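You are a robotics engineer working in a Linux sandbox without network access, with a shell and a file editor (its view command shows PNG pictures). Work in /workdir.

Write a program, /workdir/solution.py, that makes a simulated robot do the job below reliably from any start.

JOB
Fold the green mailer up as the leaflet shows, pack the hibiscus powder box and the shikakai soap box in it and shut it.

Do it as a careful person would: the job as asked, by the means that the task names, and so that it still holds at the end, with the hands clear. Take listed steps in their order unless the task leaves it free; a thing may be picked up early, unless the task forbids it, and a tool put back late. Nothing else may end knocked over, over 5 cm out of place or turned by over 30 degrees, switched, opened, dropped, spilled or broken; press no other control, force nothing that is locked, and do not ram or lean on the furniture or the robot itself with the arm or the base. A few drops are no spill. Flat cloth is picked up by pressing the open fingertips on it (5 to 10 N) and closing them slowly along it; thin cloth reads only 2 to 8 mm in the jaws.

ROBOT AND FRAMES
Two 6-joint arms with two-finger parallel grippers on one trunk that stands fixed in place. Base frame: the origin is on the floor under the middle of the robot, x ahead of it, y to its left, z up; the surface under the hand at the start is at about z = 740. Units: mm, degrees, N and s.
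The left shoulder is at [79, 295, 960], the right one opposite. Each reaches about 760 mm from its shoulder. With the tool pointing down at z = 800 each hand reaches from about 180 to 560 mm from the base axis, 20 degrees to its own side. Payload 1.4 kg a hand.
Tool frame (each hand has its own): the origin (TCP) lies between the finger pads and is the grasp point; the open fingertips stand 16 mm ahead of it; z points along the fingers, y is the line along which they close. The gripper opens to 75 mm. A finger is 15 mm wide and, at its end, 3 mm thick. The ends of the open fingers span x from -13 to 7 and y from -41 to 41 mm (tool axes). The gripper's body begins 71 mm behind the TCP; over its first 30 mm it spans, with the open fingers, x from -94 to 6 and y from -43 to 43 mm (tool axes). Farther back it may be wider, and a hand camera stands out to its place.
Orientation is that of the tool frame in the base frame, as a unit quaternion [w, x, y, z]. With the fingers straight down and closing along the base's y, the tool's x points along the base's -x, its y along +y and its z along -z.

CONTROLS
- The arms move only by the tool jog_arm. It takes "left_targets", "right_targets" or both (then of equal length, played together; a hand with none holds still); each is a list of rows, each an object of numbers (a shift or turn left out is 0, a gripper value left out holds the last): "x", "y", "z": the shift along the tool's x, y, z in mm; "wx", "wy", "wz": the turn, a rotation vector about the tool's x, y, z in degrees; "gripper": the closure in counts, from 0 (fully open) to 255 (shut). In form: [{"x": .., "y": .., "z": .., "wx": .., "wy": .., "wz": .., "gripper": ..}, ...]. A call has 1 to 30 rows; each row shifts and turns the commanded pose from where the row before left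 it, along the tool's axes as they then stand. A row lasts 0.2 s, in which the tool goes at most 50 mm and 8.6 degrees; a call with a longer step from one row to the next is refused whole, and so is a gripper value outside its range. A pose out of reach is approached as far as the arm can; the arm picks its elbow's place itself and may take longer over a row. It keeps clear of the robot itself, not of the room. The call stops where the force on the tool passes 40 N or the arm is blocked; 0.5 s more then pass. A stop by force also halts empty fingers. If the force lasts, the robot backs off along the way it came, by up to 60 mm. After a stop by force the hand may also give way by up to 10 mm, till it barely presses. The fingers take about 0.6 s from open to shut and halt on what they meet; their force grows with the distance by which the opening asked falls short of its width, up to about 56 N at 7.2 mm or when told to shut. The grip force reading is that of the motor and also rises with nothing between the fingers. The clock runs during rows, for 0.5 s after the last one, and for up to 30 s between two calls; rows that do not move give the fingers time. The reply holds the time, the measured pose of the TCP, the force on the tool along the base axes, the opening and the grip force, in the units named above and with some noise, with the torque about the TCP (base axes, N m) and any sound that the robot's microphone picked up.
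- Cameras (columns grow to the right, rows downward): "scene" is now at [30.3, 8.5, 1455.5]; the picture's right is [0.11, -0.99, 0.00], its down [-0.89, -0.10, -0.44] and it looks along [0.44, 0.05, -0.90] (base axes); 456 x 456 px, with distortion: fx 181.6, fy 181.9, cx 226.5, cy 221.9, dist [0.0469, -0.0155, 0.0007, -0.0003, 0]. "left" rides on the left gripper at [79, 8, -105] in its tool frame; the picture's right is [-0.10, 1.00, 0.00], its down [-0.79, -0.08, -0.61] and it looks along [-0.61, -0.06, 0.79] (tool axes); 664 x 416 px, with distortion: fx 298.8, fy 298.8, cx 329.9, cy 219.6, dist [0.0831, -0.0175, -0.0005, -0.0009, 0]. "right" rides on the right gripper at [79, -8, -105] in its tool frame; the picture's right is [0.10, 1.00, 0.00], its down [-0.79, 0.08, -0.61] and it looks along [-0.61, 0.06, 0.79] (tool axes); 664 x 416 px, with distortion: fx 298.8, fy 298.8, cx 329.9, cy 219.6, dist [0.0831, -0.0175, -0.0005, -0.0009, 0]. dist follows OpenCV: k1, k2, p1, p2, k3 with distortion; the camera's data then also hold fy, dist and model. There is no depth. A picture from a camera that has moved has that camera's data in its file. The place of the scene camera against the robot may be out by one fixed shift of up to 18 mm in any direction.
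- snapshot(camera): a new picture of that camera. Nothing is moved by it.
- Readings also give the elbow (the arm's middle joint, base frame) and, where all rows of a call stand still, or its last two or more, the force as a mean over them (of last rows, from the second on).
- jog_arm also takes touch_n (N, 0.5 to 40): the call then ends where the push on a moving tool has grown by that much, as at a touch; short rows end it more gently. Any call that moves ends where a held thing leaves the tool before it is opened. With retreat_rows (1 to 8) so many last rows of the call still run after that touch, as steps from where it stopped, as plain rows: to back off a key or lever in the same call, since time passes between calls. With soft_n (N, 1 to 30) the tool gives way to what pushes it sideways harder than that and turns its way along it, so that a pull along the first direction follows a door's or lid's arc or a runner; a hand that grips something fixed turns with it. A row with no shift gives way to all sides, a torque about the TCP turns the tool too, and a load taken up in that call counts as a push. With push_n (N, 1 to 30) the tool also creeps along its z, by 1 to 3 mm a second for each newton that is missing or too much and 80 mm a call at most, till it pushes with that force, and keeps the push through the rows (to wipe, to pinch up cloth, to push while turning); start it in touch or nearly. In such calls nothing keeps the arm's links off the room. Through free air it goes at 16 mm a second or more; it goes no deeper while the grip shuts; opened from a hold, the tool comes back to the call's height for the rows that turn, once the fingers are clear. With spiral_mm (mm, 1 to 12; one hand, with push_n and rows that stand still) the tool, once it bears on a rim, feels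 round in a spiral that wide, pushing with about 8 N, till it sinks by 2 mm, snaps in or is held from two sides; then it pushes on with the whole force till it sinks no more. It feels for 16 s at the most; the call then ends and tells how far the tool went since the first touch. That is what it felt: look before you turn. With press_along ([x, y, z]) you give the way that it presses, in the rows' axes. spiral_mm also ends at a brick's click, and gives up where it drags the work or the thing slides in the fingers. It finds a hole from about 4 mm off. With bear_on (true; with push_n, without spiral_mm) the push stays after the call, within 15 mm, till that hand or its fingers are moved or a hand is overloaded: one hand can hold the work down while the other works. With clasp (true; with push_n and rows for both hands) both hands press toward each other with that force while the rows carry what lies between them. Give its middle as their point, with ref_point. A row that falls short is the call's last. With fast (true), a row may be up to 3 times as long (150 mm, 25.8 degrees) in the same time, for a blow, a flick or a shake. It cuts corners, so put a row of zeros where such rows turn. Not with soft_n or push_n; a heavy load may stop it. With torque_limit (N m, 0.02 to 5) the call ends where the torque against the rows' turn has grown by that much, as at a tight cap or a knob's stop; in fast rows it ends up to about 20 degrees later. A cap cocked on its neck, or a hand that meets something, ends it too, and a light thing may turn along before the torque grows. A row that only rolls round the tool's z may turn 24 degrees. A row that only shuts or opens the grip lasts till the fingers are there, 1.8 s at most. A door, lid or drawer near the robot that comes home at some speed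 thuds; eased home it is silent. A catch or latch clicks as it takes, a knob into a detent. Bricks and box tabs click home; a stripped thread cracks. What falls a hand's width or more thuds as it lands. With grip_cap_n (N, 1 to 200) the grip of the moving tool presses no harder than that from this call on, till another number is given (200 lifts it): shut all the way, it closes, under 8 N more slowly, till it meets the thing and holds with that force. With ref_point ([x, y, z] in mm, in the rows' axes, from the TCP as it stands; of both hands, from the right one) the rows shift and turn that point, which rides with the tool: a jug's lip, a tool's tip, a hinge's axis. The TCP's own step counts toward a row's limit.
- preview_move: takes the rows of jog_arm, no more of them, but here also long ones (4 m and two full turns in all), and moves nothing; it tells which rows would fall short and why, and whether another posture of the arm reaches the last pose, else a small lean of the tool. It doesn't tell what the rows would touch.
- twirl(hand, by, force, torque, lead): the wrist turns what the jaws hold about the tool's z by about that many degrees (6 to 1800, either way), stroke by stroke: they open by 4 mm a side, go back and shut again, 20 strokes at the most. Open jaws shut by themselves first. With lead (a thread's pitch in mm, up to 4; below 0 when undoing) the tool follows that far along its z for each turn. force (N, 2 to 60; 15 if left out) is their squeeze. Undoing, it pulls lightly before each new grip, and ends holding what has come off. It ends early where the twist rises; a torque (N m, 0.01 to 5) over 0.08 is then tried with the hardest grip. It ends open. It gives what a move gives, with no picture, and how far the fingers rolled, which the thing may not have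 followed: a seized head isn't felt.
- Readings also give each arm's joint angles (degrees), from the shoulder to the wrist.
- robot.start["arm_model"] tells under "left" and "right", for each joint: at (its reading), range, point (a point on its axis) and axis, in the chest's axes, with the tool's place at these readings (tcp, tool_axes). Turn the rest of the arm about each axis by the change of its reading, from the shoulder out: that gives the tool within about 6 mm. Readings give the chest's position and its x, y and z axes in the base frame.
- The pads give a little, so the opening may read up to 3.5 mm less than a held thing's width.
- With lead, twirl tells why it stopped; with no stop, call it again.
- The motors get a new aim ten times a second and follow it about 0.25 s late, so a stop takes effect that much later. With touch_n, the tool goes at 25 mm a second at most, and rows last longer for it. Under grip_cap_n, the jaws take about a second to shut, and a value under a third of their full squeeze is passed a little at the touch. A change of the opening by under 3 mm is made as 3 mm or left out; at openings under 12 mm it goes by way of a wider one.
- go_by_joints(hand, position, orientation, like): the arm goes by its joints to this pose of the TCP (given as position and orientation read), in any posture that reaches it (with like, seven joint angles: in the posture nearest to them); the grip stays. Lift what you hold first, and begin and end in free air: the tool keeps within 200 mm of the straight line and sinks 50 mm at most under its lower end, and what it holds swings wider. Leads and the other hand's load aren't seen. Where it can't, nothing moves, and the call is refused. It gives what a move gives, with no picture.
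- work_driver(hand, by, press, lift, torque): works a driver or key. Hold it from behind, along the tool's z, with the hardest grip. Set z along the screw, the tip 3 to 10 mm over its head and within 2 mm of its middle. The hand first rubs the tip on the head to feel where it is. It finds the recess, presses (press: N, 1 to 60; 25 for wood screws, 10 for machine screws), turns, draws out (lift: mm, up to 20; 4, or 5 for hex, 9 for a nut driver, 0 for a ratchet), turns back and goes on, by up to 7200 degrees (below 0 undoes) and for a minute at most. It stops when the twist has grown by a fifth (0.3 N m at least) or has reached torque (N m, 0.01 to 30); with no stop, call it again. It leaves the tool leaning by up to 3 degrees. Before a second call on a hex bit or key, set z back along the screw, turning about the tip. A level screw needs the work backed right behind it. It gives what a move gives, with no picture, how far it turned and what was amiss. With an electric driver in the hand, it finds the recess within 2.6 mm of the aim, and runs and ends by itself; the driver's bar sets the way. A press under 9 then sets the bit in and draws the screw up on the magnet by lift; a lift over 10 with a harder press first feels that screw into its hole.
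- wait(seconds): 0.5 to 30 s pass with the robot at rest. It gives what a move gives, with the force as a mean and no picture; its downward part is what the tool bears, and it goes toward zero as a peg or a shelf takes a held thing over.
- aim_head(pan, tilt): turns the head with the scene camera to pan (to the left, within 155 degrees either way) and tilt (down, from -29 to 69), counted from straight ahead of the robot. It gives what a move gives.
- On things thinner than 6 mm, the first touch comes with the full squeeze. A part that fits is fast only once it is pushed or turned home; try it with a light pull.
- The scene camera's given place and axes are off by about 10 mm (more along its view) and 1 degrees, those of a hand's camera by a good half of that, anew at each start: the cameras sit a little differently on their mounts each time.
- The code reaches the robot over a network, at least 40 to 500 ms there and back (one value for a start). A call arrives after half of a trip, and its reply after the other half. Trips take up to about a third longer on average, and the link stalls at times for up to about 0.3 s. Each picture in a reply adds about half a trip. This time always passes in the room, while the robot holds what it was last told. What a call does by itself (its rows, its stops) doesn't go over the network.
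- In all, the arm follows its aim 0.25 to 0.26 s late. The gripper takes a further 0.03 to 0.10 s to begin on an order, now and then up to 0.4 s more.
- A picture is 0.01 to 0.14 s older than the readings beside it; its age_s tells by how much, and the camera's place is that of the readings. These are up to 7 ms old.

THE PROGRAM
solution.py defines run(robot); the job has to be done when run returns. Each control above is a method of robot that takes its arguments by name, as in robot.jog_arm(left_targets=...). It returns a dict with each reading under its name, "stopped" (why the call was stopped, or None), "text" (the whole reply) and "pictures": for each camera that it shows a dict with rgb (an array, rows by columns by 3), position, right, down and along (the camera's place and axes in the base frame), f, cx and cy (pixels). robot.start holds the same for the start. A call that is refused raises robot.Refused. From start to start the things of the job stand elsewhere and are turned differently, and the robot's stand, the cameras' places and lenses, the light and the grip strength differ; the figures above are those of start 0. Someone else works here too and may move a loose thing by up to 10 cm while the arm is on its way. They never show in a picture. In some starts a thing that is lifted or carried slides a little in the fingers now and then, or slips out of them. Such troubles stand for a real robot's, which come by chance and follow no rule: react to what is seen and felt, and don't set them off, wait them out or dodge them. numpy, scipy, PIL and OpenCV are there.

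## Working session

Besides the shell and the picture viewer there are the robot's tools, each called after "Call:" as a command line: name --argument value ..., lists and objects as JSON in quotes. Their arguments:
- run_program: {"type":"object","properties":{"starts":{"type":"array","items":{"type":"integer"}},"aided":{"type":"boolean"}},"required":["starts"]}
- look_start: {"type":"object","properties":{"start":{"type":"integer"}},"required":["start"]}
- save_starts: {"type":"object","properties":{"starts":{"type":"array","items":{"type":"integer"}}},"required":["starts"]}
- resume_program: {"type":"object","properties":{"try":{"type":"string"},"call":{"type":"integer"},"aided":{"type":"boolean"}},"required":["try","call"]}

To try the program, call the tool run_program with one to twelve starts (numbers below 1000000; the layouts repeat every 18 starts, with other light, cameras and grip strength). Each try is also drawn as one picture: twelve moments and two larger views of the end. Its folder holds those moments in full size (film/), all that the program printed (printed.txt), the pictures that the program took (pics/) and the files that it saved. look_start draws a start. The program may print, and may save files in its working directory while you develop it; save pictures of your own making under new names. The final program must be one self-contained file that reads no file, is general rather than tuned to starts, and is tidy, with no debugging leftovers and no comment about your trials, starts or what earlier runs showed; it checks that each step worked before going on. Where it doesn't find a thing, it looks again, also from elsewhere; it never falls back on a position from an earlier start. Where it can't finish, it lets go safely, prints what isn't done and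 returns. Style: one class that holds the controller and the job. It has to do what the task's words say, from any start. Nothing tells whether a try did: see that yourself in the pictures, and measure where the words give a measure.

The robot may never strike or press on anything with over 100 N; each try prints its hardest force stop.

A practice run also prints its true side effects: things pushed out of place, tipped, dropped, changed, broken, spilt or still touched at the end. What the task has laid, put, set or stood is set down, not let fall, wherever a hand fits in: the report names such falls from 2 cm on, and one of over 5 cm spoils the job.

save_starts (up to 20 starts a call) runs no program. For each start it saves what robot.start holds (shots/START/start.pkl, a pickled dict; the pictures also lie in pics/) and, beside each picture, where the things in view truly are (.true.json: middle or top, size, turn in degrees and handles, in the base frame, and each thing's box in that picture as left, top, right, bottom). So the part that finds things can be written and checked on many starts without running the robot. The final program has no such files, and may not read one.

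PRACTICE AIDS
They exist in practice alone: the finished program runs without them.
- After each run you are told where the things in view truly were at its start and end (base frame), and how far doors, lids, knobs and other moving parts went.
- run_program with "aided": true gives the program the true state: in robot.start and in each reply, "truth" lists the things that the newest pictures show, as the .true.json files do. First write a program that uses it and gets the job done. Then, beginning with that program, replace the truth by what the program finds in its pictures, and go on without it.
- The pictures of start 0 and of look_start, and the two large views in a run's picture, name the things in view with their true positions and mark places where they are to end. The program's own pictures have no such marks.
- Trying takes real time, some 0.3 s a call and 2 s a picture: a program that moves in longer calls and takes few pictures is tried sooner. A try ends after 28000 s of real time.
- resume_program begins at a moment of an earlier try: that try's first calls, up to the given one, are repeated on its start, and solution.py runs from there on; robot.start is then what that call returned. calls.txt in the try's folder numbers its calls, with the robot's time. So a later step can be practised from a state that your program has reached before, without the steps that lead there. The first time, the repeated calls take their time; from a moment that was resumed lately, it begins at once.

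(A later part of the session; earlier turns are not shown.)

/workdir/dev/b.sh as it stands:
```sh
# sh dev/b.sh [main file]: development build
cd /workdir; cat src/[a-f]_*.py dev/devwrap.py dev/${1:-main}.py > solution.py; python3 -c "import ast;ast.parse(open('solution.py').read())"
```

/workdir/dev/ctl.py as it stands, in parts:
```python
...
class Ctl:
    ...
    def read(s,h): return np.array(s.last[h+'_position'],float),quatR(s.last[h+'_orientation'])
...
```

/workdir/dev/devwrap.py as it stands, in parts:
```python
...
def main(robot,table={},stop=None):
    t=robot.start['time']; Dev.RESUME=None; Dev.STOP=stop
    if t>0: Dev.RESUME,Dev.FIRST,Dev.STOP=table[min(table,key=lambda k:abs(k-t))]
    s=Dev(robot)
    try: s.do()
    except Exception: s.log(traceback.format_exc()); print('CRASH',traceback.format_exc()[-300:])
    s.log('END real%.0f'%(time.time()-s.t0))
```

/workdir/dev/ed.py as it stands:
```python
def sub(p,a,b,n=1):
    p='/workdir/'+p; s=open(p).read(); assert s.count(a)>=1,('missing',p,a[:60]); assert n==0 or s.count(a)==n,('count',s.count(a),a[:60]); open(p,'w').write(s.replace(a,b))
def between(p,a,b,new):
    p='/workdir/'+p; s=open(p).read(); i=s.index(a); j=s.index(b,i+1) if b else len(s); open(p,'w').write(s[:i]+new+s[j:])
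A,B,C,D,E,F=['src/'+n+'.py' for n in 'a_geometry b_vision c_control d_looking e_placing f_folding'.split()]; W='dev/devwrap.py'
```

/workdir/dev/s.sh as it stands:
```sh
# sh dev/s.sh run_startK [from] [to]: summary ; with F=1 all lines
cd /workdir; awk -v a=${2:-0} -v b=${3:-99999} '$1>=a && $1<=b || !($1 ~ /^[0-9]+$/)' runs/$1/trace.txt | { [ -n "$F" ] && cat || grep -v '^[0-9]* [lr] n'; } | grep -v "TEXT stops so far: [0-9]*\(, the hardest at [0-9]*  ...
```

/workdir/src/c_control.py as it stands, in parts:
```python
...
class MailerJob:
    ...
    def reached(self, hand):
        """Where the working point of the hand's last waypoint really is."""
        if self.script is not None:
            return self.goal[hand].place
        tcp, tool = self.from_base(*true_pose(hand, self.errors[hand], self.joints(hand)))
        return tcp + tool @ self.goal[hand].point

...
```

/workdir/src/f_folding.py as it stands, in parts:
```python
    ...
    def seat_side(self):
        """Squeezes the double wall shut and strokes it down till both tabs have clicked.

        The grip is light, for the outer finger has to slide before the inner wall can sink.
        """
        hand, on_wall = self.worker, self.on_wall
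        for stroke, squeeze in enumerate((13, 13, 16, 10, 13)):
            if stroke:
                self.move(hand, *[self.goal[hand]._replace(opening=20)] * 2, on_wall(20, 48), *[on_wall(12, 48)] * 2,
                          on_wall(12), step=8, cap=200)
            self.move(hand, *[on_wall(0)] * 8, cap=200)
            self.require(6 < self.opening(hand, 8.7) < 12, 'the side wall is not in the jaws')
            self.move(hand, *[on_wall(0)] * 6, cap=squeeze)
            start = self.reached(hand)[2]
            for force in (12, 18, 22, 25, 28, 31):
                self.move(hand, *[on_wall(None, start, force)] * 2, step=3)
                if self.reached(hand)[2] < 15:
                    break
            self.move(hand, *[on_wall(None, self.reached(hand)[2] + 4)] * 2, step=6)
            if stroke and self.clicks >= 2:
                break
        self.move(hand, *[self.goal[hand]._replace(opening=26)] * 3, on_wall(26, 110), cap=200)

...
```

Call:
resume_program --try "081_start11" --call 433 --aided true

```text
start 11: the program ran to its end; ended at 1574 s after 206 calls; force stops 0; side effects: none; picture: runs/085_start11/film.png
truly, at the start (base frame, mm): green mailer middle [461.0, -266.0, 741.0], turned 95.0 degrees; hibiscus powder box middle [598.0, 135.0, 749.0], turned -169.0 degrees; green mailer inside top [457.0, -267.0, 743.0], turned 95.0 degrees; shikakai soap box middle [588.0, -36.0, 749.0], turned -136.0 degrees; green mailer lid middle [287.0, -281.0, 741.0], turned to -0.0 degrees (shut 90.0, open 0.0); green mailer back wall middle [373.0, -274.0, 741.0], turned to -0.0 degrees (shut 90.0, open 0.0); green mailer right lid wing middle [278.0, -176.0, 741.0], turned to 0.0 degrees (shut 90.0, open 0.0); green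 mailer right back ear middle [365.0, -159.0, 741.0], turned to 0.0 degrees (shut 90.0, open 0.0); green mailer tuck flap middle [204.0, -287.0, 741.0], turned to 0.0 degrees (shut 90.0, open 0.0); green mailer left lid wing middle [295.0, -386.0, 741.0], turned to 0.0 degrees (shut 90.0, open 0.0); green mailer left back ear middle [384.0, -388.0, 741.0], turned to 0.0 degrees (shut 90.0, open 0.0); green mailer right outer wall middle [450.0, -142.0, 741.0], turned to -0.0 degrees (shut 90.0, open 0.0); green mailer right wall top middle [448.0, -107.0, 741.0], turned to 0.0 degrees (shut 90.0, open 0.0); green mailer right inner wall middle [445.0, -73.0, 741.0], turned to 0.0 degrees (shut 90.0, open 0.0); green mailer left outer wall middle [471.0, -391.0, 741.0], turned to -0.0 degrees (shut 90.0, open 0.0); green mailer front wall middle [548.0, -259.0, 741.0], turned to 0.0 degrees (shut 90.0, open 0.0)
truly, at the end (base frame, mm): green mailer middle [407.0, -138.0, 741.0], turned -92.0 degrees; hibiscus powder box middle [662.0, 238.0, 749.0], turned 180.0 degrees; green mailer inside top [411.0, -138.0, 743.0], turned -92.0 degrees; shikakai soap box middle [642.0, -199.0, 749.0], turned -160.0 degrees; green mailer right lid wing middle [463.0, -245.0, 860.0], turned to 0.4 degrees (shut 90.0, open 0.0); green mailer right wall top middle [404.0, -228.0, 805.0], turned to 83.6 degrees (shut 90.0, open 0.0); green mailer tuck flap middle [468.0, -139.0, 942.0], turned to 0.2 degrees (shut 90.0, open 0.0); green mailer right front ear middle [373.0, -227.0, 772.0], turned to 89.5 degrees (shut 90.0, open 0.0); green mailer right outer wall middle [404.0, -231.0, 773.0], turned to 89.6 degrees (shut 90.0, open 0.0); green mailer right inner wall middle [404.0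, -224.0, 774.0], turned to 95.7 degrees (shut 90.0, open 0.0); green mailer front wall middle [350.0, -136.0, 773.0], turned to 89.5 degrees (shut 90.0, open 0.0); green mailer lid middle [466.0, -139.0, 859.0], turned to -0.9 degrees (shut 90.0, open 0.0); green mailer right back ear middle [436.0, -229.0, 772.0], turned to 89.5 degrees (shut 90.0, open 0.0); green mailer back wall middle [464.0, -139.0, 773.0], turned to 89.2 degrees (shut 90.0, open 0.0); green mailer left wall top middle [409.0, -48.0, 805.0], turned to 81.1 degrees (shut 90.0, open 0.0); green mailer left lid wing middle [469.0, -34.0, 860.0], turned to 0.1 degrees (shut 90.0, open 0.0)
truly, parts that move: green mailer lid turns from 90 (shut) to 0 (open) degrees: -0 at the start, -1.6 to 3 on the way, -0.9 at the end; green mailer back wall turns from 90 (shut) to 0 (open) degrees: -0 at the start, -0 to 92.4 on the way, 89.2 at the end; green mailer right lid wing turns from 90 (shut) to 0 (open) degrees: 0 at the start, 0 to 6 on the way, 0.4 at the end; green mailer right back ear turns from 90 (shut) to 0 (open) degrees: 0 at the start, 0 to 92.4 on the way, 89.5 at the end; green mailer tuck flap turns from 90 (shut) to 0 (open) degrees: 0 at the start, 0 to 0.2 on the way, 0.2 at the end; green mailer left lid wing turns from 90 (shut) to 0 (open) degrees: 0 at the start, -3.5 to 0.8 on the way, 0.1 at the end; green mailer left back ear turns from 90 (shut) to 0 (open) degrees: 0 at the start, 0 to 90 on the way, 89.5 at the end; green mailer right outer wall turns from 90 (shut) to 0 (open) degrees: -0 at the start, -0.1 to 90.5 on the way, 89.6 at the end
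Not finished (dev stop): the hibiscus powder box is not packed; the shikakai soap box is not packed; the right wing is not in; the left wing is not in; the lid is not shut
```

```bash
cd /workdir; F=1 W=150 sh dev/s.sh 085_start11 | awk '/seat_side/{p=1} /LOOK|SAVE|PREP|SETB|>|END/{print;next} p&&n++<45{print}'
```

```text
433 SAVE the right side is not locked t1022 real0
433 PREP right side is  501,21,-105 1 right leeway 12 0s
433 SAVE prepared t1022 real0
434 > hold_front
447 LOOK 0.93 11s 503,21,-105 mv1.1,4.1,-0.0 f=89 b=71 beR=87 feR=94 beL=83 feL=95
447 > nudge_back
452 > pry innerR
470 LOOK 0.87 10s 505,21,-105 mv1.1,2.3,0.2 f=88 b=85 iR=11 beR=87 feR=94 beL=79/83 feL=94
470 > crease_side
470 > take_edge innerR
485 LOOK 0.93 14s 504,21,-105 mv0.9,3.2,-0.1 f=89 b=84 oR=40 iR=12 beR=87 feR=94 beL=82 feL=95
485 > roll_side
490 > seat_side
491 r n8 g91,3,26 e-0,2,4 F2,-1,2 op8.4/58 mv-0.3,3.9,0.9 beR=90 tR=69 iR=111 feR=90  
492 r n6 g91,3,26 e-0,2,4 F-0,0,2 op9.0/15 mv-0.3,3.9,0.9   
493 r n22 g91,3,30 e0,0,-3 F1,-1,11 op9.0/14 mv-0.3,3.9,0.9   
494 r n12 g91,3,30 e1,-1,-5 F-0,-1,16 op9.0/15 mv-0.3,3.9,0.9 tR=72 iR=108  
495 r n8 g91,3,30 e2,-2,-7 F-0,-1,20 op9.2/16 mv-0.3,3.9,0.9 b=87 tR=80 iR=100 CLICK 
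496 r n6 g91,3,30 e3,-4,-8 F-0,-0,21 op9.2/16 mv-0.3,3.9,0.9   
497 r n6 g91,3,30 e3,-4,-10 F-0,1,24 op9.2/16 mv-0.3,3.9,0.9   
498 TEXT stopped in row 6 (right hand): the arm was blocked; the commanded pose is now the measured one
498 SETBACK stopped in row 6 (right hand): the arm was blocked; the commanded pose is now the measured one
498 r n6 g91,3,30 e-1,0,-24 F-2,1,-1 op9.2/10 mv-1.3,7.7,0.9 lift2,1 tR=87 iR=93  stopped in row 6 (right hand): the arm was blocked; the commanded po
498 > recover
499 r n13 fly 450,-59,808 e12 mv-0.8,5.8,0.9 tR=85  
500 l n13 fly 468,109,833 e10 mv-0.8,5.8,0.9 wL=1  
501 l n19 fly 252,293,1015 e6 mv-0.8,5.8,0.9   
502 r n11 fly 254,-298,1015 e7 mv13.3,3.3,3.9   
505 l n7 fly 451,121,931 e3 mv13.3,3.3,3.9   
507 r n12 fly 443,-90,1002 e2 mv13.3,3.3,3.9   
508 LOOK 0.87 6s 501,7,-101 mv-0.8,2.9,0.5 f=88 b=89 oR=91 tR=82/85 iR=98/94 beR=87/90 feR=94/90 beL=82 feL=94
508 PREP right side is  501,7,-101 1 right leeway 12 0s
508 SAVE prepared t1222 real156
509 l n8 fly 250,293,1010 e2 mv-0.8,2.9,0.5   
509 > hold_front
510 l n17 g-42,-61,110 e-2,-0,3 F0,-1,0 op31.9/0 mv-0.8,2.9,0.5   
512 l n2 g-42,-59,76 e-1,1,3 F-0,4,0 op31.9/0 mv-0.8,2.9,0.5   
513 l n1 g-42,-59,76 e-0,0,1 F0,3,-0 op31.9/0 mv-0.8,2.9,0.5   
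514 l n5 g-42,-58,36 e1,1,1 F0,0,1 op31.9/0 mv-0.8,2.9,0.5   
515 l n4 g-42,-57,36 e1,-1,-0 F-0,-0,-1 op2.1/58 mv0.2,3.1,0.5   
516 l n18 g-42,-57,36 e-2,-3,-4 F-0,1,18 op2.1/58 mv0.2,3.1,0.5   
517 r n9 fly 477,-173,970 e2 mv0.2,3.1,0.5   
519 r n8 fly 436,-4,912 e3 mv0.2,3.1,0.5   
520 LOOK 0.78 9s 502,7,-101 mv0.8,2.3,0.3 f=89 b=88 oR=89 tR=82/85 iR=98/94 beR=87/90 feR=94/90 beL=83 feL=95
521 r n6 g91,3,110 e-2,-1,2 F0,-1,-0 op26.0/0 mv0.8,2.3,0.3   
522 r n1 g91,3,80 e-1,-0,2 F-2,1,1 op26.0/0 mv0.8,2.3,0.3   
523 r n1 g91,3,80 e-1,-1,0 F0,0,-1 op26.0/0 mv0.8,2.3,0.3   
524 r n1 g91,3,80 e-0,-0,-0 F-0,-0,-0 op26.0/0 mv0.8,2.3,0.3   
525 r n5 g91,3,26 e-0,1,2 F-3,1,-1 op26.0/0 mv0.8,2.3,0.3   
525 > seat_side
526 r n8 g91,3,26 e2,-0,1 F-1,0,1 op8.6/58 mv0.8,2.3,0.3   
527 r n6 g91,3,26 e2,0,1 F-0,-0,1 op9.2/14 mv0.8,2.3,0.3   
528 r n23 g91,3,27 e2,-2,-3 F-2,1,11 op9.2/14 mv0.8,2.3,0.3   
529 r n12 g91,3,27 e3,-4,-4 F0,-4,18 op9.2/15 mv0.8,2.3,0.3   
530 r n8 g91,3,27 e4,-6,-6 F-1,-0,21 op9.2/14 mv0.8,2.3,0.3   
531 r n7 g91,3,27 e4,-7,-8 F-1,1,22 op9.2/16 mv0.8,2.3,0.3   
532 r n7 g91,3,27 e5,-8,-12 F-0,1,24 op9.2/15 mv0.8,2.3,0.3 lid=0  
533 r n25 g91,3,19 e1,-1,3 F2,-3,2 op9.2/15 mv0.8,2.3,0.3   
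534 r n11 g91,3,26 e2,2,1 F0,-0,1 op12.2/0 mv0.8,2.3,0.3   
535 r n8 g91,3,26 e2,2,1 F0,0,2 op8.6/58 mv0.8,2.3,0.3 iR=96  
536 r n6 g91,3,26 e2,2,1 F-0,1,2 op9.2/15 mv0.8,2.3,0.3   
537 r n23 g91,3,27 e1,-1,-2 F-0,1,12 op9.2/15 mv0.8,2.3,0.3   
538 r n12 g91,3,27 e2,-2,-4 F0,-1,17 op9.2/15 mv0.8,2.3,0.3   
539 r n8 g91,3,27 e4,-4,-6 F0,0,20 op9.2/15 mv0.8,2.3,0.3   
540 r n7 g91,3,27 e4,-5,-8 F-0,-0,22 op9.2/15 mv0.8,2.3,0.3   
541 r n7 g91,3,27 e4,-6,-12 F-1,1,24 op9.2/15 mv0.8,2.3,0.3   
548 LOOK 0.89 5s 503,5,-101 mv-0.9,0.9,-0.1 f=89 b=87 oR=92/90 tR=82 iR=98/95 beR=90 feR=90 beL=82 feL=93
548 SAVE the left side is not locked t1327 real244
548 COURSE 503,5,-101 -> 400,-140,-90 cost 194 togo 256
548 > carry
562 LOOK 0.86 8s 401,-136,-90 mv0.6,4.1,-0.5 f=89 b=88 oR=89 tR=82 iR=98/96 beR=90 feR=90 beL=83 feL=94
562 COURSE 401,-136,-90 -> 401,-136,-90 cost 259 togo 196
562 PREP left side is n 401,-136,-90 -1 left leeway 8 25s
562 SAVE prepared t1361 real269
563 > hold_front
574 LOOK 0.89 11s 402,-138,-91 mv0.9,3.8,0.5 f=89 b=88 oR=89 tR=82 iR=98/96 beR=90 feR=90 beL=83 feL=93
574 > pry innerR
592 LOOK 0.89 11s 403,-138,-91 mv0.6,2.8,0.5 f=89 b=86 oR=90 tR=82 iR=98/96 beR=90 feR=90 iL=12 beL=84 feL=94
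592 > crease_side
592 > take_edge innerR
605 LOOK 0.86 11s 402,-140,-91 mv3.0,4.2,-0.2 f=89 b=87 oR=85/90 tR=82 iR=98/96 beR=90 feR=90 oL=39/41 iL=14/12 beL=83 feL=92/94
605 > roll_side
610 > seat_side
635 LOOK 0.86 7s 402,-138,-91 mv-0.2,4.8,0.7 f=89 b=89 oR=89 tR=82 iR=98/96 beR=90 feR=90 wR=3/0 oL=91 tL=82 iL=98 beL=90 feL=90
635 SAVE the hibiscus powder box is not packed t1563 real460
635 > recover
639 END real464
```

```bash
cd /workdir; F=1 W=150 sh dev/s.sh 085_start11 605 636; grep -n "click" src/*.py | head -20; grep -n -i "click" runs/085_start11/calls.txt | cut -c1-250 | head
```

```text
605 LOOK 0.86 11s 402,-140,-91 mv3.0,4.2,-0.2 f=89 b=87 oR=85/90 tR=82 iR=98/96 beR=90 feR=90 oL=39/41 iL=14/12 beL=83 feL=92/94
605 > roll_side
606 l n14 g216,3,103 e-1,2,2 F-1,0,1 op19.9/0 mv3.0,4.2,-0.2   
607 l n2 g191,3,63 e1,-1,1 F1,-2,3 op19.9/0 mv3.0,4.2,-0.2   
608 l n1 g191,3,63 e1,0,-0 F0,-0,0 op19.9/0 mv3.0,4.2,-0.2   
609 l n22 g48,3,63 e-1,-2,-6 F-1,1,2 op75.0/0 mv3.0,4.2,-0.2 beR=90 oR=90 tR=66 iR=41  
610 l n15 g65,3,27 e1,1,0 F1,0,3 op30.2/1 mv3.0,5.2,-0.2 tR=99 feR=90 iR=51  
610 > seat_side
611 l n8 g91,3,26 e2,2,3 F0,-1,2 op8.4/58 mv2.0,5.3,-0.2 tR=72 iR=108  
612 l n6 g91,3,26 e1,1,3 F2,-1,1 op9.0/14 mv2.0,5.3,-0.2   
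613 l n22 g91,3,29 e1,-1,-2 F0,1,11 op9.0/15 mv2.0,5.3,-0.2   
614 l n12 g91,3,29 e3,-3,-5 F-0,-1,17 op9.2/15 mv2.0,5.3,-0.2 tR=80 iR=100 CLICK 
615 l n8 g91,3,29 e4,-4,-7 F-1,1,20 op9.2/16 mv2.0,5.3,-0.2 b=89  
616 l n7 g91,3,29 e5,-5,-8 F-0,0,23 op9.2/16 mv2.0,5.3,-0.2   
617 l n7 g91,3,29 e5,-5,-11 F-1,1,24 op9.2/16 mv2.0,5.3,-0.2   
618 l n6 g91,3,29 e6,-7,-17 F-2,1,24 op9.2/16 mv2.0,5.3,-0.2   
619 l n27 g91,3,16 e1,1,5 F3,-3,3 op9.0/15 mv2.0,5.3,-0.2   
620 l n12 g91,3,26 e1,2,6 F-1,0,1 op12.2/0 mv2.0,5.3,-0.2   
621 l n8 g91,3,26 e2,2,5 F2,-0,2 op8.6/58 mv2.0,5.3,-0.2   
622 l n6 g91,3,26 e2,2,5 F1,-1,2 op9.2/15 mv2.0,5.3,-0.2   
623 l n22 g91,3,31 e1,-0,-3 F-0,0,12 op9.2/14 mv2.0,5.3,-0.2   
624 l n12 g91,3,31 e3,-2,-4 F1,-0,16 op9.2/15 mv2.0,5.3,-0.2   
625 l n8 g91,3,31 e3,-3,-5 F1,-0,20 op9.2/15 mv2.0,5.3,-0.2   
626 l n7 g91,3,31 e5,-4,-7 F0,-0,23 op9.2/14 mv2.0,5.3,-0.2   
627 l n7 g91,3,31 e5,-5,-12 F0,0,23 op9.4/16 mv2.0,5.3,-0.2   
628 l n6 g91,3,31 e6,-6,-18 F-1,2,24 op9.4/16 mv2.0,5.3,-0.2   
629 l n27 g91,3,17 e1,2,5 F-2,1,2 op9.2/14 mv2.0,5.3,-0.2   
630 l n7 g91,3,110 e2,2,-5 F-0,-1,-2 op26.2/0 mv2.0,5.3,-0.2 iR=98  
631 r n11 g-42,-57,114 e1,-2,-4 F1,-0,-3 op30.2/0 mv2.0,5.3,0.8   
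632 l n10 fly 422,50,900 e3 mv2.0,5.3,0.8   
634 r n12 fly 315,-119,1020 e2 mv2.0,5.3,0.8   
635 LOOK 0.86 7s 402,-138,-91 mv-0.2,4.8,0.7 f=89 b=89 oR=89 tR=82 iR=98/96 beR=90 feR=90 wR=3/0 oL=91 tL=82 iL=98 beL=90 feL=90
635 SAVE the hibiscus powder box is not packed t1563 real460
635 > recover
636 l n9 fly 253,292,1012 e4 mv-0.2,4.8,0.7   
src/c_control.py:108:        self.clicks = 0
src/c_control.py:111:        self.clicked = set()
src/c_control.py:122:        self.clicks += sum(line.count('click') for line in self.reading['text'].splitlines()
src/d_looking.py:118:            if found and len(self.clicked) == 2 and self.in_mailer(on_table(found[0])[1]):
src/e_placing.py:7:        self.goal, self.jaws, self.holding, self.clicked = dict(self.goal), dict(self.jaws), set(), set()
src/f_folding.py:248:        """Squeezes the double wall shut and strokes it down till both tabs have clicked.
src/f_folding.py:266:            if stroke and self.clicks >= 2:
src/f_folding.py:276:            self.clicks = 2
src/f_folding.py:291:            self.clicks = 0
src/f_folding.py:294:        if self.clicks >= 2:
src/f_folding.py:295:            self.clicked.add('R' if self.flip > 0 else 'L')
src/f_folding.py:301:        return side in self.clicked and self.angles['outer' + side] > STANDING
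```

```bash
cd /workdir; cat src/c_control.py
```

```text
# ---------------------------------------------------------------------------------- control

# A waypoint in the mailer's frame: the tool's point (tool frame) is to be at place and to put force
# and torque (N mm) on what it touches; opening sets the jaws; folds is how the card then stands.
Way = namedtuple('Way', 'place tool force point opening torque folds',
                 defaults=(np.zeros(3), TIP, None, np.zeros(3), {}))
# The same without the mirror, as a rehearsal notes it; without a tcp the hand goes to rest.
Moment = namedtuple('Moment', 'hand tcp tool place force torque opening angles', defaults=[None] * 7)
Variant = namedtuple('Variant', 'flip worker action')
Stage = namedtuple('Stage', 'title done variants')

REST = {hand: inverse(hand, np.array([250, 295.0 * side, 1010]), DOWN)[0] for hand, side in SIDE.items()}
TALLEST_THING = TABLE + 280
POSE_STEP = np.array([20, 20, 7.5])
POSES = np.mgrid[220:641:20, -360:281:20, -180:180:7.5].transpose(1, 2, 3, 0)
AMPLE, HOPELESS = 14.0, -6.0                              # leeway, in degrees or in steps of 2 mm
GRABS = np.array([(194, 0), (-194, 0), (105, 186), (-105, 186), (0, 257), (0, 30),
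                  (116, 88), (-116, 88), (116, -88), (-116, -88)], float)
PAD_CENTRE = np.array([0, 0, 10.0])
PACKING_LEAN = 31
EAR_IN, STANDING = 81, 80
SIDE_SHAPES = [(90, 82, 98)] + [(outer, top, inner) for outer in range(4, 70, 8)
                                for top, inner in ((0, 12), (15, 25), (28, 48), (39, 70), (50, 65))]


class Setback(Exception):
    """A step did not go as it should."""


def at_poses(field, poses):
    """Interpolates a field that is given on POSES."""
    index = (poses - POSES[0, 0, 0]) / POSE_STEP
    index[..., :2] = np.clip(index[..., :2], 0, np.array(field.shape[:2]) - 1)
    return map_coordinates(field, np.moveaxis(index, -1, 0), order=1, mode='grid-wrap')


def placed(points, poses):
    """Points of the mailer's frame in the base frame, for one pose or for each of several."""
    yaw, centre = on_table(poses)
    return points @ np.swapaxes(yaw, -1, -2) + centre[..., None, :]


def dragged(poses, grabs, pulls):
    """Where the flat blank gets to when a fingertip on it at grabs is drawn by pulls (base frame)."""
    def rotated(yaw, v):
        c, s = cos_sin(yaw)
        return np.stack([c * v[..., 0] - s * v[..., 1], s * v[..., 0] + c * v[..., 1]], -1)

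    yaw, lever = poses[..., 2], grabs - [0, 65]
    for _ in range(5):
        arm = rotated(yaw, lever)
        moment = arm[..., 0] * pulls[..., 1] - arm[..., 1] * pulls[..., 0]
        yaw = yaw + np.degrees(0.138 * moment / (17000 + norm(lever)**2))
    finger = poses[..., :2] + rotated(poses[..., 2], grabs)
    return np.concatenate([finger + 0.9 * pulls - rotated(yaw, grabs), yaw[..., None]], -1), finger


def blend(a, b, share):
    return a @ from_vector(share * to_vector(a.T @ b))


def leaning(lean, heading=0):
    """Fingers down, but pointing lean degrees toward the heading; the camera trails."""
    return spin(Z, heading) @ spin(Y, -lean) @ DOWN


def along_side(angle, lean):
    """Fingers pointing inward along a side wall that stands at an angle, leaning toward the lid."""
    return spin(Y, 90 - angle) @ leaning(lean, 90)


def low_corner(tool, y=0):
    """The lower corner of a fingertip that is y from the middle, in the tool frame."""
    return TIP + [-5.5 * np.sign(round(tool[2, 0], 2)), y, 0]


def astride(name, angles, at, azimuth, tilt=0, off=0, **more):
    """Fingers on either face of a panel, come in from an azimuth of the flat blank."""
    out = spin(Z, azimuth) @ X
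    across = np.cross(out, Z)
    tool = panel_frames(angles)[name][0] @ spin(across, tilt) @ pointing(-out, across)
    return Way(on_card(name, angles, *at, off), tool, folds=angles, **more)


def side_angles(outer, top, inner):
    return {'outerR': outer, 'topR': top, 'innerR': inner}


class MailerJob:
    """Drives the robot through the job.

    Steps are written for the mailer's right side, with one hand as the worker and the other as its
    helper; flip = -1 mirrors them. While script is a list they are only rehearsed into it.
    """

    def __init__(self, robot):
        self.robot, self.reading = robot, robot.start
        self.random = np.random.default_rng(0)
        self.errors = {hand: ERROR_MEAN for hand in SIDE}
        self.aim = {hand: self.measured(hand) for hand in SIDE}
        self.bias = {hand: np.zeros(3) for hand in SIDE}
        self.jaws = {hand: FULL_OPENING for hand in SIDE}
        self.goal = {}
        self.holding = set()
        self.load = {hand: None for hand in SIDE}
        self.clicks = 0
        self.flip, self.worker, self.script = 1, 'right', None
        self.pose, self.angles = None, {name: 0.0 for name in FOLDS}
        self.clicked = set()
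        self.boxes, self.packed = {}, set()
        self.room, self.scene_camera, self.wood, self.later_zones = None, None, {}, {}

    # ------------------------------------------------------------------------ readings, frames

    def call(self, control, **arguments):
        try:
            self.reading = getattr(self.robot, control)(**arguments)
        except self.robot.Refused as refusal:
            raise Setback(f'{control} was refused: {refusal}') from None
        self.clicks += sum(line.count('click') for line in self.reading['text'].splitlines()
                           if line.startswith('heard'))
        if self.reading['stopped'] or 'out of reach' in self.reading['text']:
            self.aim = {hand: self.measured(hand) for hand in SIDE}
            raise Setback(self.reading['stopped'] or 'a move fell short')

    def measured(self, hand):
        w, x, y, z = self.reading[hand + '_orientation']
        return np.array(self.reading[hand + '_position'], float), Rotation.from_quat([x, y, z, w]).as_matrix()

    def joints(self, hand):
        return inverse(hand, *self.measured(hand))[0]

    def opening(self, hand, rehearsed):
        return self.reading[hand + '_opening'] if self.script is None else rehearsed

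    def require(self, condition, trouble):
        if self.script is None and not condition:
            raise Setback(trouble)

    @property
    def helper(self):
        return OTHER[self.worker]

    def mirrored(self, angles):
        """Folds as the steps see them, and back."""
        swap = {'R': 'L', 'L': 'R'} if self.flip < 0 else {}
        return {name[:-1] + swap.get(name[-1], name[-1]): angle for name, angle in angles.items()}

    def fold(self, name):
        return self.mirrored(self.angles)[name]

    def expect(self, folds):
        self.angles = {**self.angles, **self.mirrored(folds)}

    def moment(self, hand, way):
        across = np.array([self.flip, 1, 1])
        return Moment(hand, (way.place - way.tool @ way.point) * across,
                      way.tool * across[:, None] * [1, self.flip, 1], way.place * across,
                      way.force * across, way.torque * across * self.flip, self.jaws[hand], self.angles)

    def from_base(self, place, tool):
        """A place and an orientation of the base frame as the steps see them."""
        yaw, centre = on_table(self.pose)
        across = np.array([self.flip, 1, 1])
        return (place - centre) @ yaw * across, yaw.T @ tool * across[:, None] * [1, self.flip, 1]

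    def reached(self, hand):
        """Where the working point of the hand's last waypoint really is."""
        if self.script is not None:
            return self.goal[hand].place
        tcp, tool = self.from_base(*true_pose(hand, self.errors[hand], self.joints(hand)))
        return tcp + tool @ self.goal[hand].point

    # --------------------------------------------------------------------------------- moving

    def postures(self, moment, poses):
        """Joint readings for a moment, their margin, and the command that also gives its force.

        The joints are springs, so a force is a deflection.
        """
        yaw, centre = on_table(poses)
        q, margin = readings_for(moment.hand, self.errors[moment.hand], centre + yaw @ moment.tcp,
                                 yaw @ moment.tool)
        chain = forward(moment.hand, q)
        load = joint_torques(chain, chain.tcp + yaw @ (moment.place - moment.tcp), yaw @ moment.force,
                             yaw @ moment.torque)
        return q, margin, q + np.degrees(load / STIFFNESS)

    def joints_for(self, hand, way):
        _, margin, command = self.postures(self.moment(hand, way), self.pose)
        self.require(margin > HOPELESS, 'a pose is out of reach')
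        return np.clip(command, LIMITS[:, 0] + 1, LIMITS[:, 1] - 1)

    def note(self, hand, way):
        self.goal[hand] = way
        self.expect(way.folds)
        if way.opening is not None:
            self.jaws[hand] = float(np.clip(way.opening, 0, FULL_OPENING))
            if way.opening > 12:
                self.holding.discard(hand)
        if self.script is not None:
            self.script.append(self.moment(hand, way))

    def play(self, hand, rows, cap=None):
        """Sends rows of (TCP, orientation, opening or None), given as the readings would be."""
        options, targets, aims = {} if cap is None else {'grip_cap_n': cap}, [], [self.aim[hand]]
        for tcp, tool, opening in rows:
            shift, turn = tcp - aims[-1][0], to_vector(aims[-1][1].T @ tool)
            count = int(max(norm(shift) / 48, norm(turn) / 8.4)) + 1
            for _ in range(count):
                last_tcp, last_tool = aims[-1]
                step = np.r_[shift @ last_tool, turn] / count
                targets.append(dict(zip(('x', 'y', 'z', 'wx', 'wy', 'wz'), step.tolist())))
                if opening is not None:
                    targets[-1]['gripper'] = round(255 * (1 - opening / FULL_OPENING))
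                aims.append((last_tcp + shift / count, last_tool @ from_vector(turn / count)))
        for first in range(0, len(targets), 30):
            self.call('jog_arm', **{hand + '_targets': targets[first:first + 30]}, **options)
            self.aim[hand] = aims[min(first + 30, len(targets))]

    def rows_to(self, hand, start, way, step, turn):
        chain = forward(hand, self.joints_for(hand, way))
        shift = chain.tcp + self.bias[hand] - start[0]
        count = max(1, int(np.ceil(max(norm(shift) / step, norm(to_vector(start[1].T @ chain.tool)) / turn))))
        opening = None if way.opening is None else self.jaws[hand]
        return [(start[0] + shift * share, blend(start[1], chain.tool, share), opening)
                for share in np.arange(1, count + 1) / count]

    def move(self, hand, *ways, step=30, turn=8, cap=None):
        """Straight through waypoints, at most step (mm) and turn (degrees) a row."""
        rows = []
        for way in ways:
            self.note(hand, way)
            if self.script is None:
                rows += self.rows_to(hand, rows[-1] if rows else self.aim[hand], way, step, turn)
        self.play(hand, rows, cap)

    def grip(self, hand, opening, rows=3, cap=200):
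        self.move(hand, *[self.goal[hand]._replace(opening=opening)] * rows, cap=cap)

    def settle(self, hand, tolerance=0.8, tries=3):
        """In free air: takes out what friction and weight leave between command and hand."""
        for _ in range(tries):
            miss = self.goal[hand].place - self.reached(hand)
            if norm(miss) < tolerance:
                break
            self.require(norm(miss) < 35, 'the hand is held up by something')
            self.bias[hand] = self.bias[hand] + 0.9 * spin(Z, self.pose[2]) @ (miss * [self.flip, 1, 1])
            self.move(hand, self.goal[hand])

    def dwell(self, seconds):
        if self.script is None:
            self.call('wait', seconds=seconds)

    def balls(self, hand, q, opening):
        tcp, tool = true_pose(hand, self.errors[hand], q)
        return arm_balls(forward(hand, q)._replace(tcp=tcp, tool=tool), opening)

    def room_gap(self, balls, radii):
        things = np.hypot(np.maximum(on_map(self.room.things, balls), 0), np.maximum(balls[..., 2] - TALLEST_THING, 0))
        return (np.minimum(things, on_map(self.room.bounds, balls)) - radii).min(-1)

    def box_cuboids(self, without=None):
        return [(spin(Z, pose[2]), np.r_[pose[:2], TABLE + BOXES[name][2] / 2], BOXES[name] / 2)
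                for name, pose in self.boxes.items() if name != without and name not in self.packed]

    def clearance(self, hand, q, opening, without=None, table=True):
        """The room that an arm and its load have at joint readings q (one a row)."""
        balls, radii = self.balls(hand, q, opening), RADII
        if self.load[hand] is not None:
            tcp, tool = true_pose(hand, self.errors[hand], q)
            balls = np.concatenate([balls, tcp[:, None] + self.load[hand] @ np.swapaxes(tool, 1, 2)], 1)
            radii = np.r_[RADII, np.full(len(self.load[hand]), 10)]
        solids = panel_cuboids(placed_frames(self.pose, self.angles)) + self.box_cuboids(without)
        other = self.balls(OTHER[hand], self.joints(OTHER[hand]), self.jaws[OTHER[hand]])
        gap = cuboid_gap(balls, solids + TRUNK)
        gap = np.minimum(gap, (cdist(balls.reshape(-1, 3), other) - RADII).min(1).reshape(gap.shape) - 5)
        if table:
            gap = np.minimum(gap, balls[..., 2] - TABLE)
        return np.minimum((gap - radii).min(1), self.room_gap(balls, radii))

    def detours(self, hand, ends):
        """Postures to fly by: the ends drawn back, raised and set upright, and some high ones."""
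        tcps, tools = [], []
        for q in ends:
            chain = forward(hand, q)
            upright = np.degrees(np.arccos(np.clip(-chain.tool[2, 2], -1, 1))) * unit(np.cross(chain.tool[:, 2], -Z))
            inward = unit((ARM_BASE[hand] - chain.tcp) * [1, 1, 0])
            for back, up, near, share in ((45, 0, 0, 0), (100, 0, 0, 0), (0, 50, 0, 0), (0, 120, 0, 0),
                                          (40, 70, 0, 0.3), (0, 130, 50, 0.5), (0, 60, 70, 0),
                                          (0, 200, 30, 0.5), (0, 200, 110, 0.8)):
                tcps.append(chain.tcp - back * chain.tool[:, 2] + up * Z + near * inward)
                tools.append(from_vector(share * upright) @ chain.tool)
        q, margin = inverse(hand, np.array(tcps), np.array(tools))
        spread = self.random.uniform([-20, -10, 70, 20, 60, -100], [60, 45, 130, 80, 120, 100], (24, 6))
        return np.r_[q[margin > 2], spread, [REST[hand]]]

    def route(self, hand, start, end, opening):
        """Joint readings along a path that keeps clear of everything, and the room at each."""
        nodes = np.r_[[start, end], self.detours(hand, (start, end))]
        gaps = self.clearance(hand, nodes, opening)
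        keep = (gaps > min(15, *gaps[:2])) | (np.arange(len(nodes)) < 2)
        nodes, gaps = nodes[keep], gaps[keep]
        balls = self.balls(hand, nodes, opening)[:, ::3]
        length = np.maximum(norm(balls[:, None] - balls).max(-1), 2 * abs(nodes[:, None] - nodes).max(-1))
        cost, legs = length + 40, {}
        while True:
            before, path = dijkstra(cost, indices=0, return_predecessors=True)[1], [1]
            while path[0] != 0:
                path.insert(0, before[path[0]])
            unseen = [leg for leg in zip(path, path[1:]) if leg not in legs]
            if not unseen:
                break
            for a, b in unseen:
                q = np.linspace(nodes[a], nodes[b], int(length[a, b] / 14) + 2)[1:]
                gap = self.clearance(hand, q, opening)
                away = norm(self.balls(hand, q, opening)[:, None, ::3] - balls[:2]).max(-1)
                wanted = np.minimum(32, (gaps[:2] - 3 + 0.25 * away).min(1))
                legs[a, b] = q, gap
                cost[a, b] += np.sum(np.square(np.maximum(wanted - gap, 0)) + 500 * (gap < min(3, *gaps[:2]) - 3))
        legs = [legs[leg] for leg in zip(path, path[1:])]
        self.require(min(gap.min() for _, gap in legs) > min(3, *gaps[:2]) - 6, 'there is no free way for the arm')
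        return legs

    def travel(self, hand, end, opening=None):
        """Flies to a posture, the slower the less room there is."""
        other = OTHER[hand]
        between = cdist(self.balls(hand, end, FULL_OPENING), self.balls(other, self.joints(other), FULL_OPENING))
        if other not in self.holding and (between - RADII - RADII[:, None]).min() < 40:
            self.rest(other)
        start = inverse(hand, *self.aim[hand])[0]
        width = max(self.reading[hand + '_opening'], opening or 0)
        rows, last = [], self.aim[hand]
        for postures, gaps in self.route(hand, start, end, width):
            fine = np.linspace(start, postures[-1], 4 * len(postures) + 1)[1:]
            chain, start = forward(hand, fine), postures[-1]
            for i, (tcp, tool, gap) in enumerate(zip(chain.tcp, chain.tool, np.repeat(gaps, 4))):
                pace = np.clip(gap / 50, 0.4, 1)
                if i == len(fine) - 1 or norm(tcp - last[0]) > 40 * pace or norm(to_vector(last[1].T @ tool)) > 6.3 * pace + 0.4:
                    rows.append((tcp, tool, None))
                    last = tcp, tool
            if gaps[-1] < 60:
                rows.append(rows[-1])
        if opening is not None:
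            rows[len(rows) // 3] = rows[len(rows) // 3][:2] + (opening,)
            self.jaws[hand] = opening
        self.bias[hand] = np.zeros(3)
        self.play(hand, rows, cap=200 if self.load[hand] is None else None)

    def fly(self, hand, way):
        self.note(hand, way)
        if self.script is None:
            self.travel(hand, self.joints_for(hand, way), None if way.opening is None else self.jaws[hand])

    def rest(self, *hands):
        for hand in hands:
            if self.script is not None:
                self.script.append(Moment(hand))
            elif abs(inverse(hand, *self.aim[hand])[0] - REST[hand]).max() > 1:
                self.travel(hand, REST[hand], 0)

    def approach(self, hand, hover, *near):
        """Flies to hover, makes sure that the mailer is still there, and comes to rest nearer by."""
        self.fly(hand, hover)
        if self.script is None and not self.holding:
            self.require(not self.mailer_moved(), 'the mailer was moved')
        if near:
            self.move(hand, *near)
            self.settle(hand)

    def lift_off(self, hand, height):
        place, tool = self.reached(hand), self.goal[hand].tool
        self.move(hand, Way(place + 5 * Z, tool), Way(place + height * Z, tool))
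        self.holding.discard(hand)

    def pinch(self, hand, way, cap=200):
        self.move(hand, way._replace(opening=0), way, way, way, step=6, cap=cap)
        self.holding.add(hand)
        self.check_card(hand)

    def check_card(self, hand):
        self.require(1.0 < self.opening(hand, CARD) < 12, 'the card is not in the jaws')

    def withdraw(self, hand):
        """Lets go of whatever the hand has and draws it out, along its fingers if it can."""
        q = self.joints(hand)
        self.holding.discard(hand)
        tcp, tool = self.measured(hand)
        opening = self.reading[hand + '_opening']
        if self.load[hand] is None and self.clearance(hand, q[None], opening)[0] > 15:
            return
        self.load[hand] = None
        self.jaws[hand] = min(max(opening + 12, 30), FULL_OPENING) if opening > 1 else 0
        rows = [(self.aim[hand][0] + (tcp - self.aim[hand][0]) * share, blend(self.aim[hand][1], tool, share), None)
                for share in (0.25, 0.5, 0.75, 1)] + [(tcp, tool, self.jaws[hand])] * 3
        directions = unit([-tool[:, 2], Z * 0.4 - tool[:, 2], Z - tool[:, 2], Z])
        postures, margin = inverse(hand, tcp + 60 * directions, np.array([tool] * 4))
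        merit = np.minimum(self.clearance(hand, postures, self.jaws[hand]), 25) + 5 * np.minimum(margin, 0)
        direction = directions[np.argmax(merit - 3 * np.arange(4))]
        self.play(hand, rows + [(tcp + direction * d, tool, None) for d in range(10, 61, 10)], cap=200)

    def recover(self):
        """Brings both hands clear and gives the arms a known command again."""
        for action in (self.withdraw, self.rest, self.anchor):
            for hand in sorted(SIDE, key=lambda hand: hand in self.holding):
                for _ in range(3):
                    try:
                        action(hand)
                        break
                    except Setback:
                        continue

    def anchor(self, hand):
        if abs(self.joints(hand) - REST[hand]).max() < 20:
            chain = forward(hand, REST[hand])
            self.call('go_by_joints', hand=hand, position=chain.tcp.tolist(),
                      orientation=np.roll(Rotation.from_matrix(chain.tool).as_quat(), 1).tolist())
            self.aim[hand] = chain.tcp, chain.tool
```

```bash
cd /workdir; cat > /tmp/e1.py <<'EOF'
exec(open('/workdir/dev/ed.py').read())
sub(F,"""                if self.reached(hand)[2] < 15:
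                    break""","""                if self.reached(hand)[2] < 21 or (self.clicks >= 2 and force >= 22):
                    break""")
EOF
python3 /tmp/e1.py; cat > dev/main.py <<'EOF'

def run(robot): main(robot)
EOF
sh dev/b.sh; cat src/d_looking.py
```

```text
    # -------------------------------------------------------------------------------- looking

    def view(self, camera):
        picture = self.robot.snapshot(camera=camera)['pictures'][camera]
        arms = [self.balls(hand, self.joints(hand), self.reading[hand + '_opening']) for hand in SIDE]
        if camera == 'scene':
            given = nearest_rotation(np.transpose([picture[key] for key in ('right', 'down', 'along')]))
            axes, place = self.scene_camera or (given, np.array(picture['position'], float))
        else:
            axes, place = camera_pose(camera, self.errors[camera], self.joints(camera))
        view = make_view(picture, axes, place, arms, self.wood.get(camera, USUAL_WOOD))
        self.wood[camera] = view.wood
        return view

    def viewpoints(self, hand, points, heights, opening):
        """Free postures from which the hand's camera sees the points.

        Gives the postures, the cameras' axes and places, and the share of the points in sight.
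        """
        count, middle = 4000, points.mean(0)
        leans = self.random.uniform([-40, -45, 0], [40, 10, 0], (count, 3))
        tools = from_vector(leans) @ spin(Z, self.random.uniform(-120, 120, count)) @ DOWN
        tcps = self.random.uniform([-260, -260, heights[0]], [160, 260, heights[1]], (count, 3))
        q, margin = readings_for(hand, self.errors[hand], tcps + np.r_[middle[:2], TABLE], tools)
        q = q[margin > 10]
        axes, places = camera_pose(hand, self.errors[hand], q)
        local = (points - places[:, None]) @ axes
        right, down = np.moveaxis(local[..., :2] / np.maximum(local[..., 2:], 1), -1, 0)
        free = (down < -0.2) | (abs(right) > 0.1 + opening / 250 + 0.8 * (down + 0.2))
        share = np.mean(free & (abs(right) < 0.95) & (down > -0.64) & (down < 0.55) & (local[..., 2] > 130), 1)
        best = np.argsort(-share)[:250]
        best = best[self.clearance(hand, q[best], opening) > 28]
        self.require(len(best) > 0, 'there is no place to look from')
        return q[best], axes[best], places[best], share[best]

    def close_view(self, hand, points, earlier=(), heights=(90, 300)):
        """A picture of the points from near by, and from another side than the earlier views."""
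        q, _, places, share = self.viewpoints(hand, points, heights, 0)
        sight = places - points.mean(0)
        merit = share / np.sqrt(norm(sight)) * np.minimum(1, unit(sight)[:, 2] / 0.7)
        for view in earlier:
            merit *= np.minimum(1, 0.3 + norm(unit(sight) - unit(view.place - points.mean(0))))
        merit *= 1 - 0.001 * abs(q - self.joints(hand)).max(1)
        self.travel(hand, q[np.argmax(merit)], 0)
        return self.view(hand)

    def card_points(self):
        return placed(card_samples(self.angles), self.pose)

    def roughly(self, scene, reach=120, turn=40):
        """The mailer's pose as the scene camera shows it."""
        pose = search_pose([scene], self.pose, self.angles, reach, turn)
        return fit_mailer([scene], [(0.1, 0.01)], pose, self.angles, {}, (3, 2, 2))

    def mailer_moved(self):
        scene = self.view('scene')
        stayed = fit_mailer([scene], [(0.1, 0.01)], self.pose, self.angles, {}, (2, 2))
        if stayed.share > 0.6:
            return False
        found = self.roughly(scene)
        return norm((found.pose - self.pose) * [1, 1, 2.5]) > 15 and found.share > stayed.share + 0.15

    @staticmethod
    def loose_folds(angles):
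        """The folds that are not shut in by a standing side."""
        return [name for name in FOLDS if name[:-1] not in ('top', 'inner', 'back ear', 'front ear')
                or angles['outer' + name[-1]] < STANDING]

    def read_folds(self, views, pose):
        """Fits the mailer to the views, trying each fold through its whole range."""
        doubts = [(1, 0.2)] * len(views)

        def fitted(pose, angles, reaches):
            spreads = {name: 4 for name in self.loose_folds(angles) if angles[name] != 0}
            return fit_mailer(views, doubts, pose, angles, spreads, reaches)

        fit = fitted(pose, self.angles, (9, 5, 3))
        angles = fit.angles
        for side in 'RL':
            if angles['outer' + side] > 10:
                angles = scan_folds(fit.views, fit.pose, angles, ['outer' + side, 'top' + side, 'inner' + side], SIDE_SHAPES)
        for name in self.loose_folds(angles):
            least = -12 if 'ear' in name or 'wing' in name else 0
            angles = scan_folds(fit.views, fit.pose, angles, [name], np.arange(least, 125, 4.0)[:, None])
        return fitted(fit.pose, angles, (5, 3, 2))

    def look(self, *hands):
        """Measures the mailer's pose and folds with the cameras of free hands."""
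        if self.script is not None:
            return
        hands, views = (hands or tuple(SIDE)) * 2, []
        for attempt in range(3):
            for hand in hands[:2]:
                views.append(self.close_view(hand, self.card_points(), views))
            starts = [self.pose, search_pose(views[-2:], self.pose, self.angles, 40, 16)]
            if norm((starts[1] - starts[0]) * [1, 1, 2.5]) < 6:
                starts.pop()
            fit = max((self.read_folds(views[-3:], start) for start in starts), key=lambda fit: fit.share)
            if fit.share > 0.62 - 0.1 * attempt:
                self.pose, self.angles = fit.pose, fit.angles
                return
            if not self.holding:
                self.rest(*SIDE)
                self.pose = self.roughly(self.view('scene'), 160, 180 if attempt else 60).pose
        raise Setback('the mailer cannot be made out')

    def on_the_table(self, point):
        return self.room is None or on_map(self.room.support, point) > -30

    def in_mailer(self, point):
        return np.all(abs((point - on_table(self.pose)[1]) @ spin(Z, self.pose[2]))[:2] < [72, 38])

    def spot_boxes(self, scene):
        """Notes where the scene camera shows the boxes that were not yet packed."""
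        for name in sorted(set(BOXES) - self.packed):
            found = find_box(scene, name, self.on_the_table)
            if found and len(self.clicked) == 2 and self.in_mailer(on_table(found[0])[1]):
                self.packed.add(name)
            elif found and found[1] < 5:
                self.boxes[name] = found[0]

    def glance(self):
        """A quick look from above at the mailer and the boxes."""
        scene = self.view('scene')
        self.pose = self.roughly(scene).pose
        self.spot_boxes(scene)

    def locate_box(self, name):
        """Measures a box's pose with a hand's camera, searching for it if it is not where it was."""
        views, hand = [], 'left'
        for attempt in range(5):
            if attempt or name not in self.boxes:
                self.rest(*SIDE)
                self.boxes.pop(name, None)
                self.spot_boxes(self.view('scene'))
                self.require(name not in self.packed, f'the {name} already lies in the mailer')
            if name in self.boxes:
                hand = 'left' if self.boxes[name][1] > 0 else 'right'
                points, heights = box_corners(name, self.boxes[name]), (70, 220)
            else:
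                hand, heights = OTHER[hand], (200, 320)
                points = MAP_POINTS[::8, ::8][self.room.support[::8, ::8] > 0]
                points = points[norm(points - ARM_BASE[hand]) < 700]
            views.append(self.close_view(hand, points, views, heights))
            found = find_box(views[-1], name, self.on_the_table)
            if found and found[1] < 2.5:
                self.boxes[name] = found[0]
                return
        raise Setback(f'the {name} cannot be found')

    def survey(self):
        """Finds the blank, the boxes and the free room from above, with the arms drawn in."""
        for hand in SIDE:
            chain = forward(hand, np.linspace(self.joints(hand), REST[hand], 16))
            self.play(hand, [(tcp, tool, FULL_OPENING) for tcp, tool in zip(chain.tcp, chain.tool)])
        for pan, tilt in ((0, 60), (-30, 55), (30, 55)):
            self.call('aim_head', pan=pan, tilt=tilt)
            scene = self.view('scene')
            self.pose = np.array([390.0, -100, 0])
            fit = self.roughly(scene, 220, 180)
            if fit.share > 0.3:
                self.pose = fit.pose
                self.spot_boxes(scene)
                self.room = map_room(scene, [], self.pose, self.boxes.values())
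                return scene
        raise Setback('the flat mailer is not in sight')

    def sight_blank(self, hand, count, taken):
        """Pictures of the flat blank and the fingertips from postures that differ much."""
        q, axes, places, share = self.viewpoints(hand, self.card_points(), (55, 130), FULL_OPENING)
        tips = CAMERA_AXES[hand].T @ (FINGER_END * [[1, 1, 1], [1, -1, 1]] - CAMERA_PLACE[hand]).T
        sight = np.swapaxes(axes @ tips, 1, 2)
        behind = places[:, None] + sight * (TABLE - places[:, None, 2:]) / np.minimum(sight[..., 2:], -1)
        card = depth_inside(panel_at((MAP_POINTS - on_table(self.pose)[1]) @ spin(Z, self.pose[2])) >= 0)
        on_card = np.mean(on_map(card, behind) > 35, 1)
        weights, chosen = np.array([2, 2, 1, 1, 1, 0.6]), []
        for i in range(count):
            apart = cdist(q * weights, np.array([REST[hand], *taken, *chosen]) * weights).min(1)
            chosen.append(q[np.argmax(apart * np.minimum(share, 0.6)**2 * (1 + on_card * (i % 2) * 2))])
        sightings, fingertips = [], []
        for posture in sorted(chosen, key=lambda posture: posture[5]):
            self.travel(hand, posture, FULL_OPENING)
            view = self.view(hand)
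            pose = search_pose([view], self.pose, {}, 60, 12)
            fit = fit_mailer([view], [(12, 3)], pose, self.angles, {}, (20, 12, 6, 4, 3, 2))
            fingertips += [(hand, view, *tip) for tip in find_fingertips(view, hand)]
            if fit.share > 0.6 and len(fit.edges[0].panel) > 50:
                sightings.append((hand, self.joints(hand), view, fit.edges[0]))
        self.rest(hand)
        return sightings, fingertips

    def calibrate(self):
        """Learns how arms and cameras differ from their readings, with the flat blank as the pattern."""
        sightings, fingertips = [], []
        for _ in range(4):
            scene = self.view('scene')
            before = self.roughly(scene).pose
            for hand in SIDE:
                taken = [q for seen_by, q, _, _ in sightings if seen_by == hand]
                if len(taken) < 6 or sum(tip[0] == hand for tip in fingertips) < 3:
                    more, tips = self.sight_blank(hand, max(8 - len(taken), 4), taken)
                    sightings, fingertips = sightings + more, fingertips + tips
            scene = self.view('scene')
            after = self.roughly(scene).pose
            if norm((after - before) * [1, 1, 2.5]) > 6:
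                self.pose, sightings = after, []
                continue
            for _ in range(2):
                pose, errors, misfits = solve_arm_errors(self.errors, self.pose, sightings, fingertips)
                sightings = [sighting for sighting, misfit in zip(sightings, misfits) if misfit < 1.5]
                if len(sightings) == len(misfits):
                    break
            if all(sum(s[0] == hand for s in sightings) >= 6 and sum(t[0] == hand for t in fingertips) >= 3
                   for hand in SIDE):
                self.pose, self.errors = pose, errors
                self.align_scene(scene, after, sightings)
                return
        raise Setback('the cameras could not be calibrated')

    def align_scene(self, scene, apparent, sightings):
        """Corrects the scene camera so that it agrees with the hands, and maps the room again."""
        for doubt in ((0.1, 0.01), (10, 0.7)):
            fit = fit_mailer([scene], [doubt], apparent, self.angles, {}, (3, 2, 2))
            turn, apparent = spin(Z, self.pose[2] - fit.pose[2]), self.pose
            place = turn @ (fit.views[0].place - on_table(fit.pose)[1]) + on_table(self.pose)[1]
            scene = scene._replace(axes=turn @ fit.views[0].axes, place=place)
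        self.scene_camera = scene.axes, scene.place
        self.spot_boxes(scene)
        views = [view._replace(**dict(zip(('axes', 'place'), camera_pose(hand, self.errors[hand], q))))
                 for hand, q, view, _ in sightings]
        self.room = map_room(scene, views, self.pose, self.boxes.values())
```

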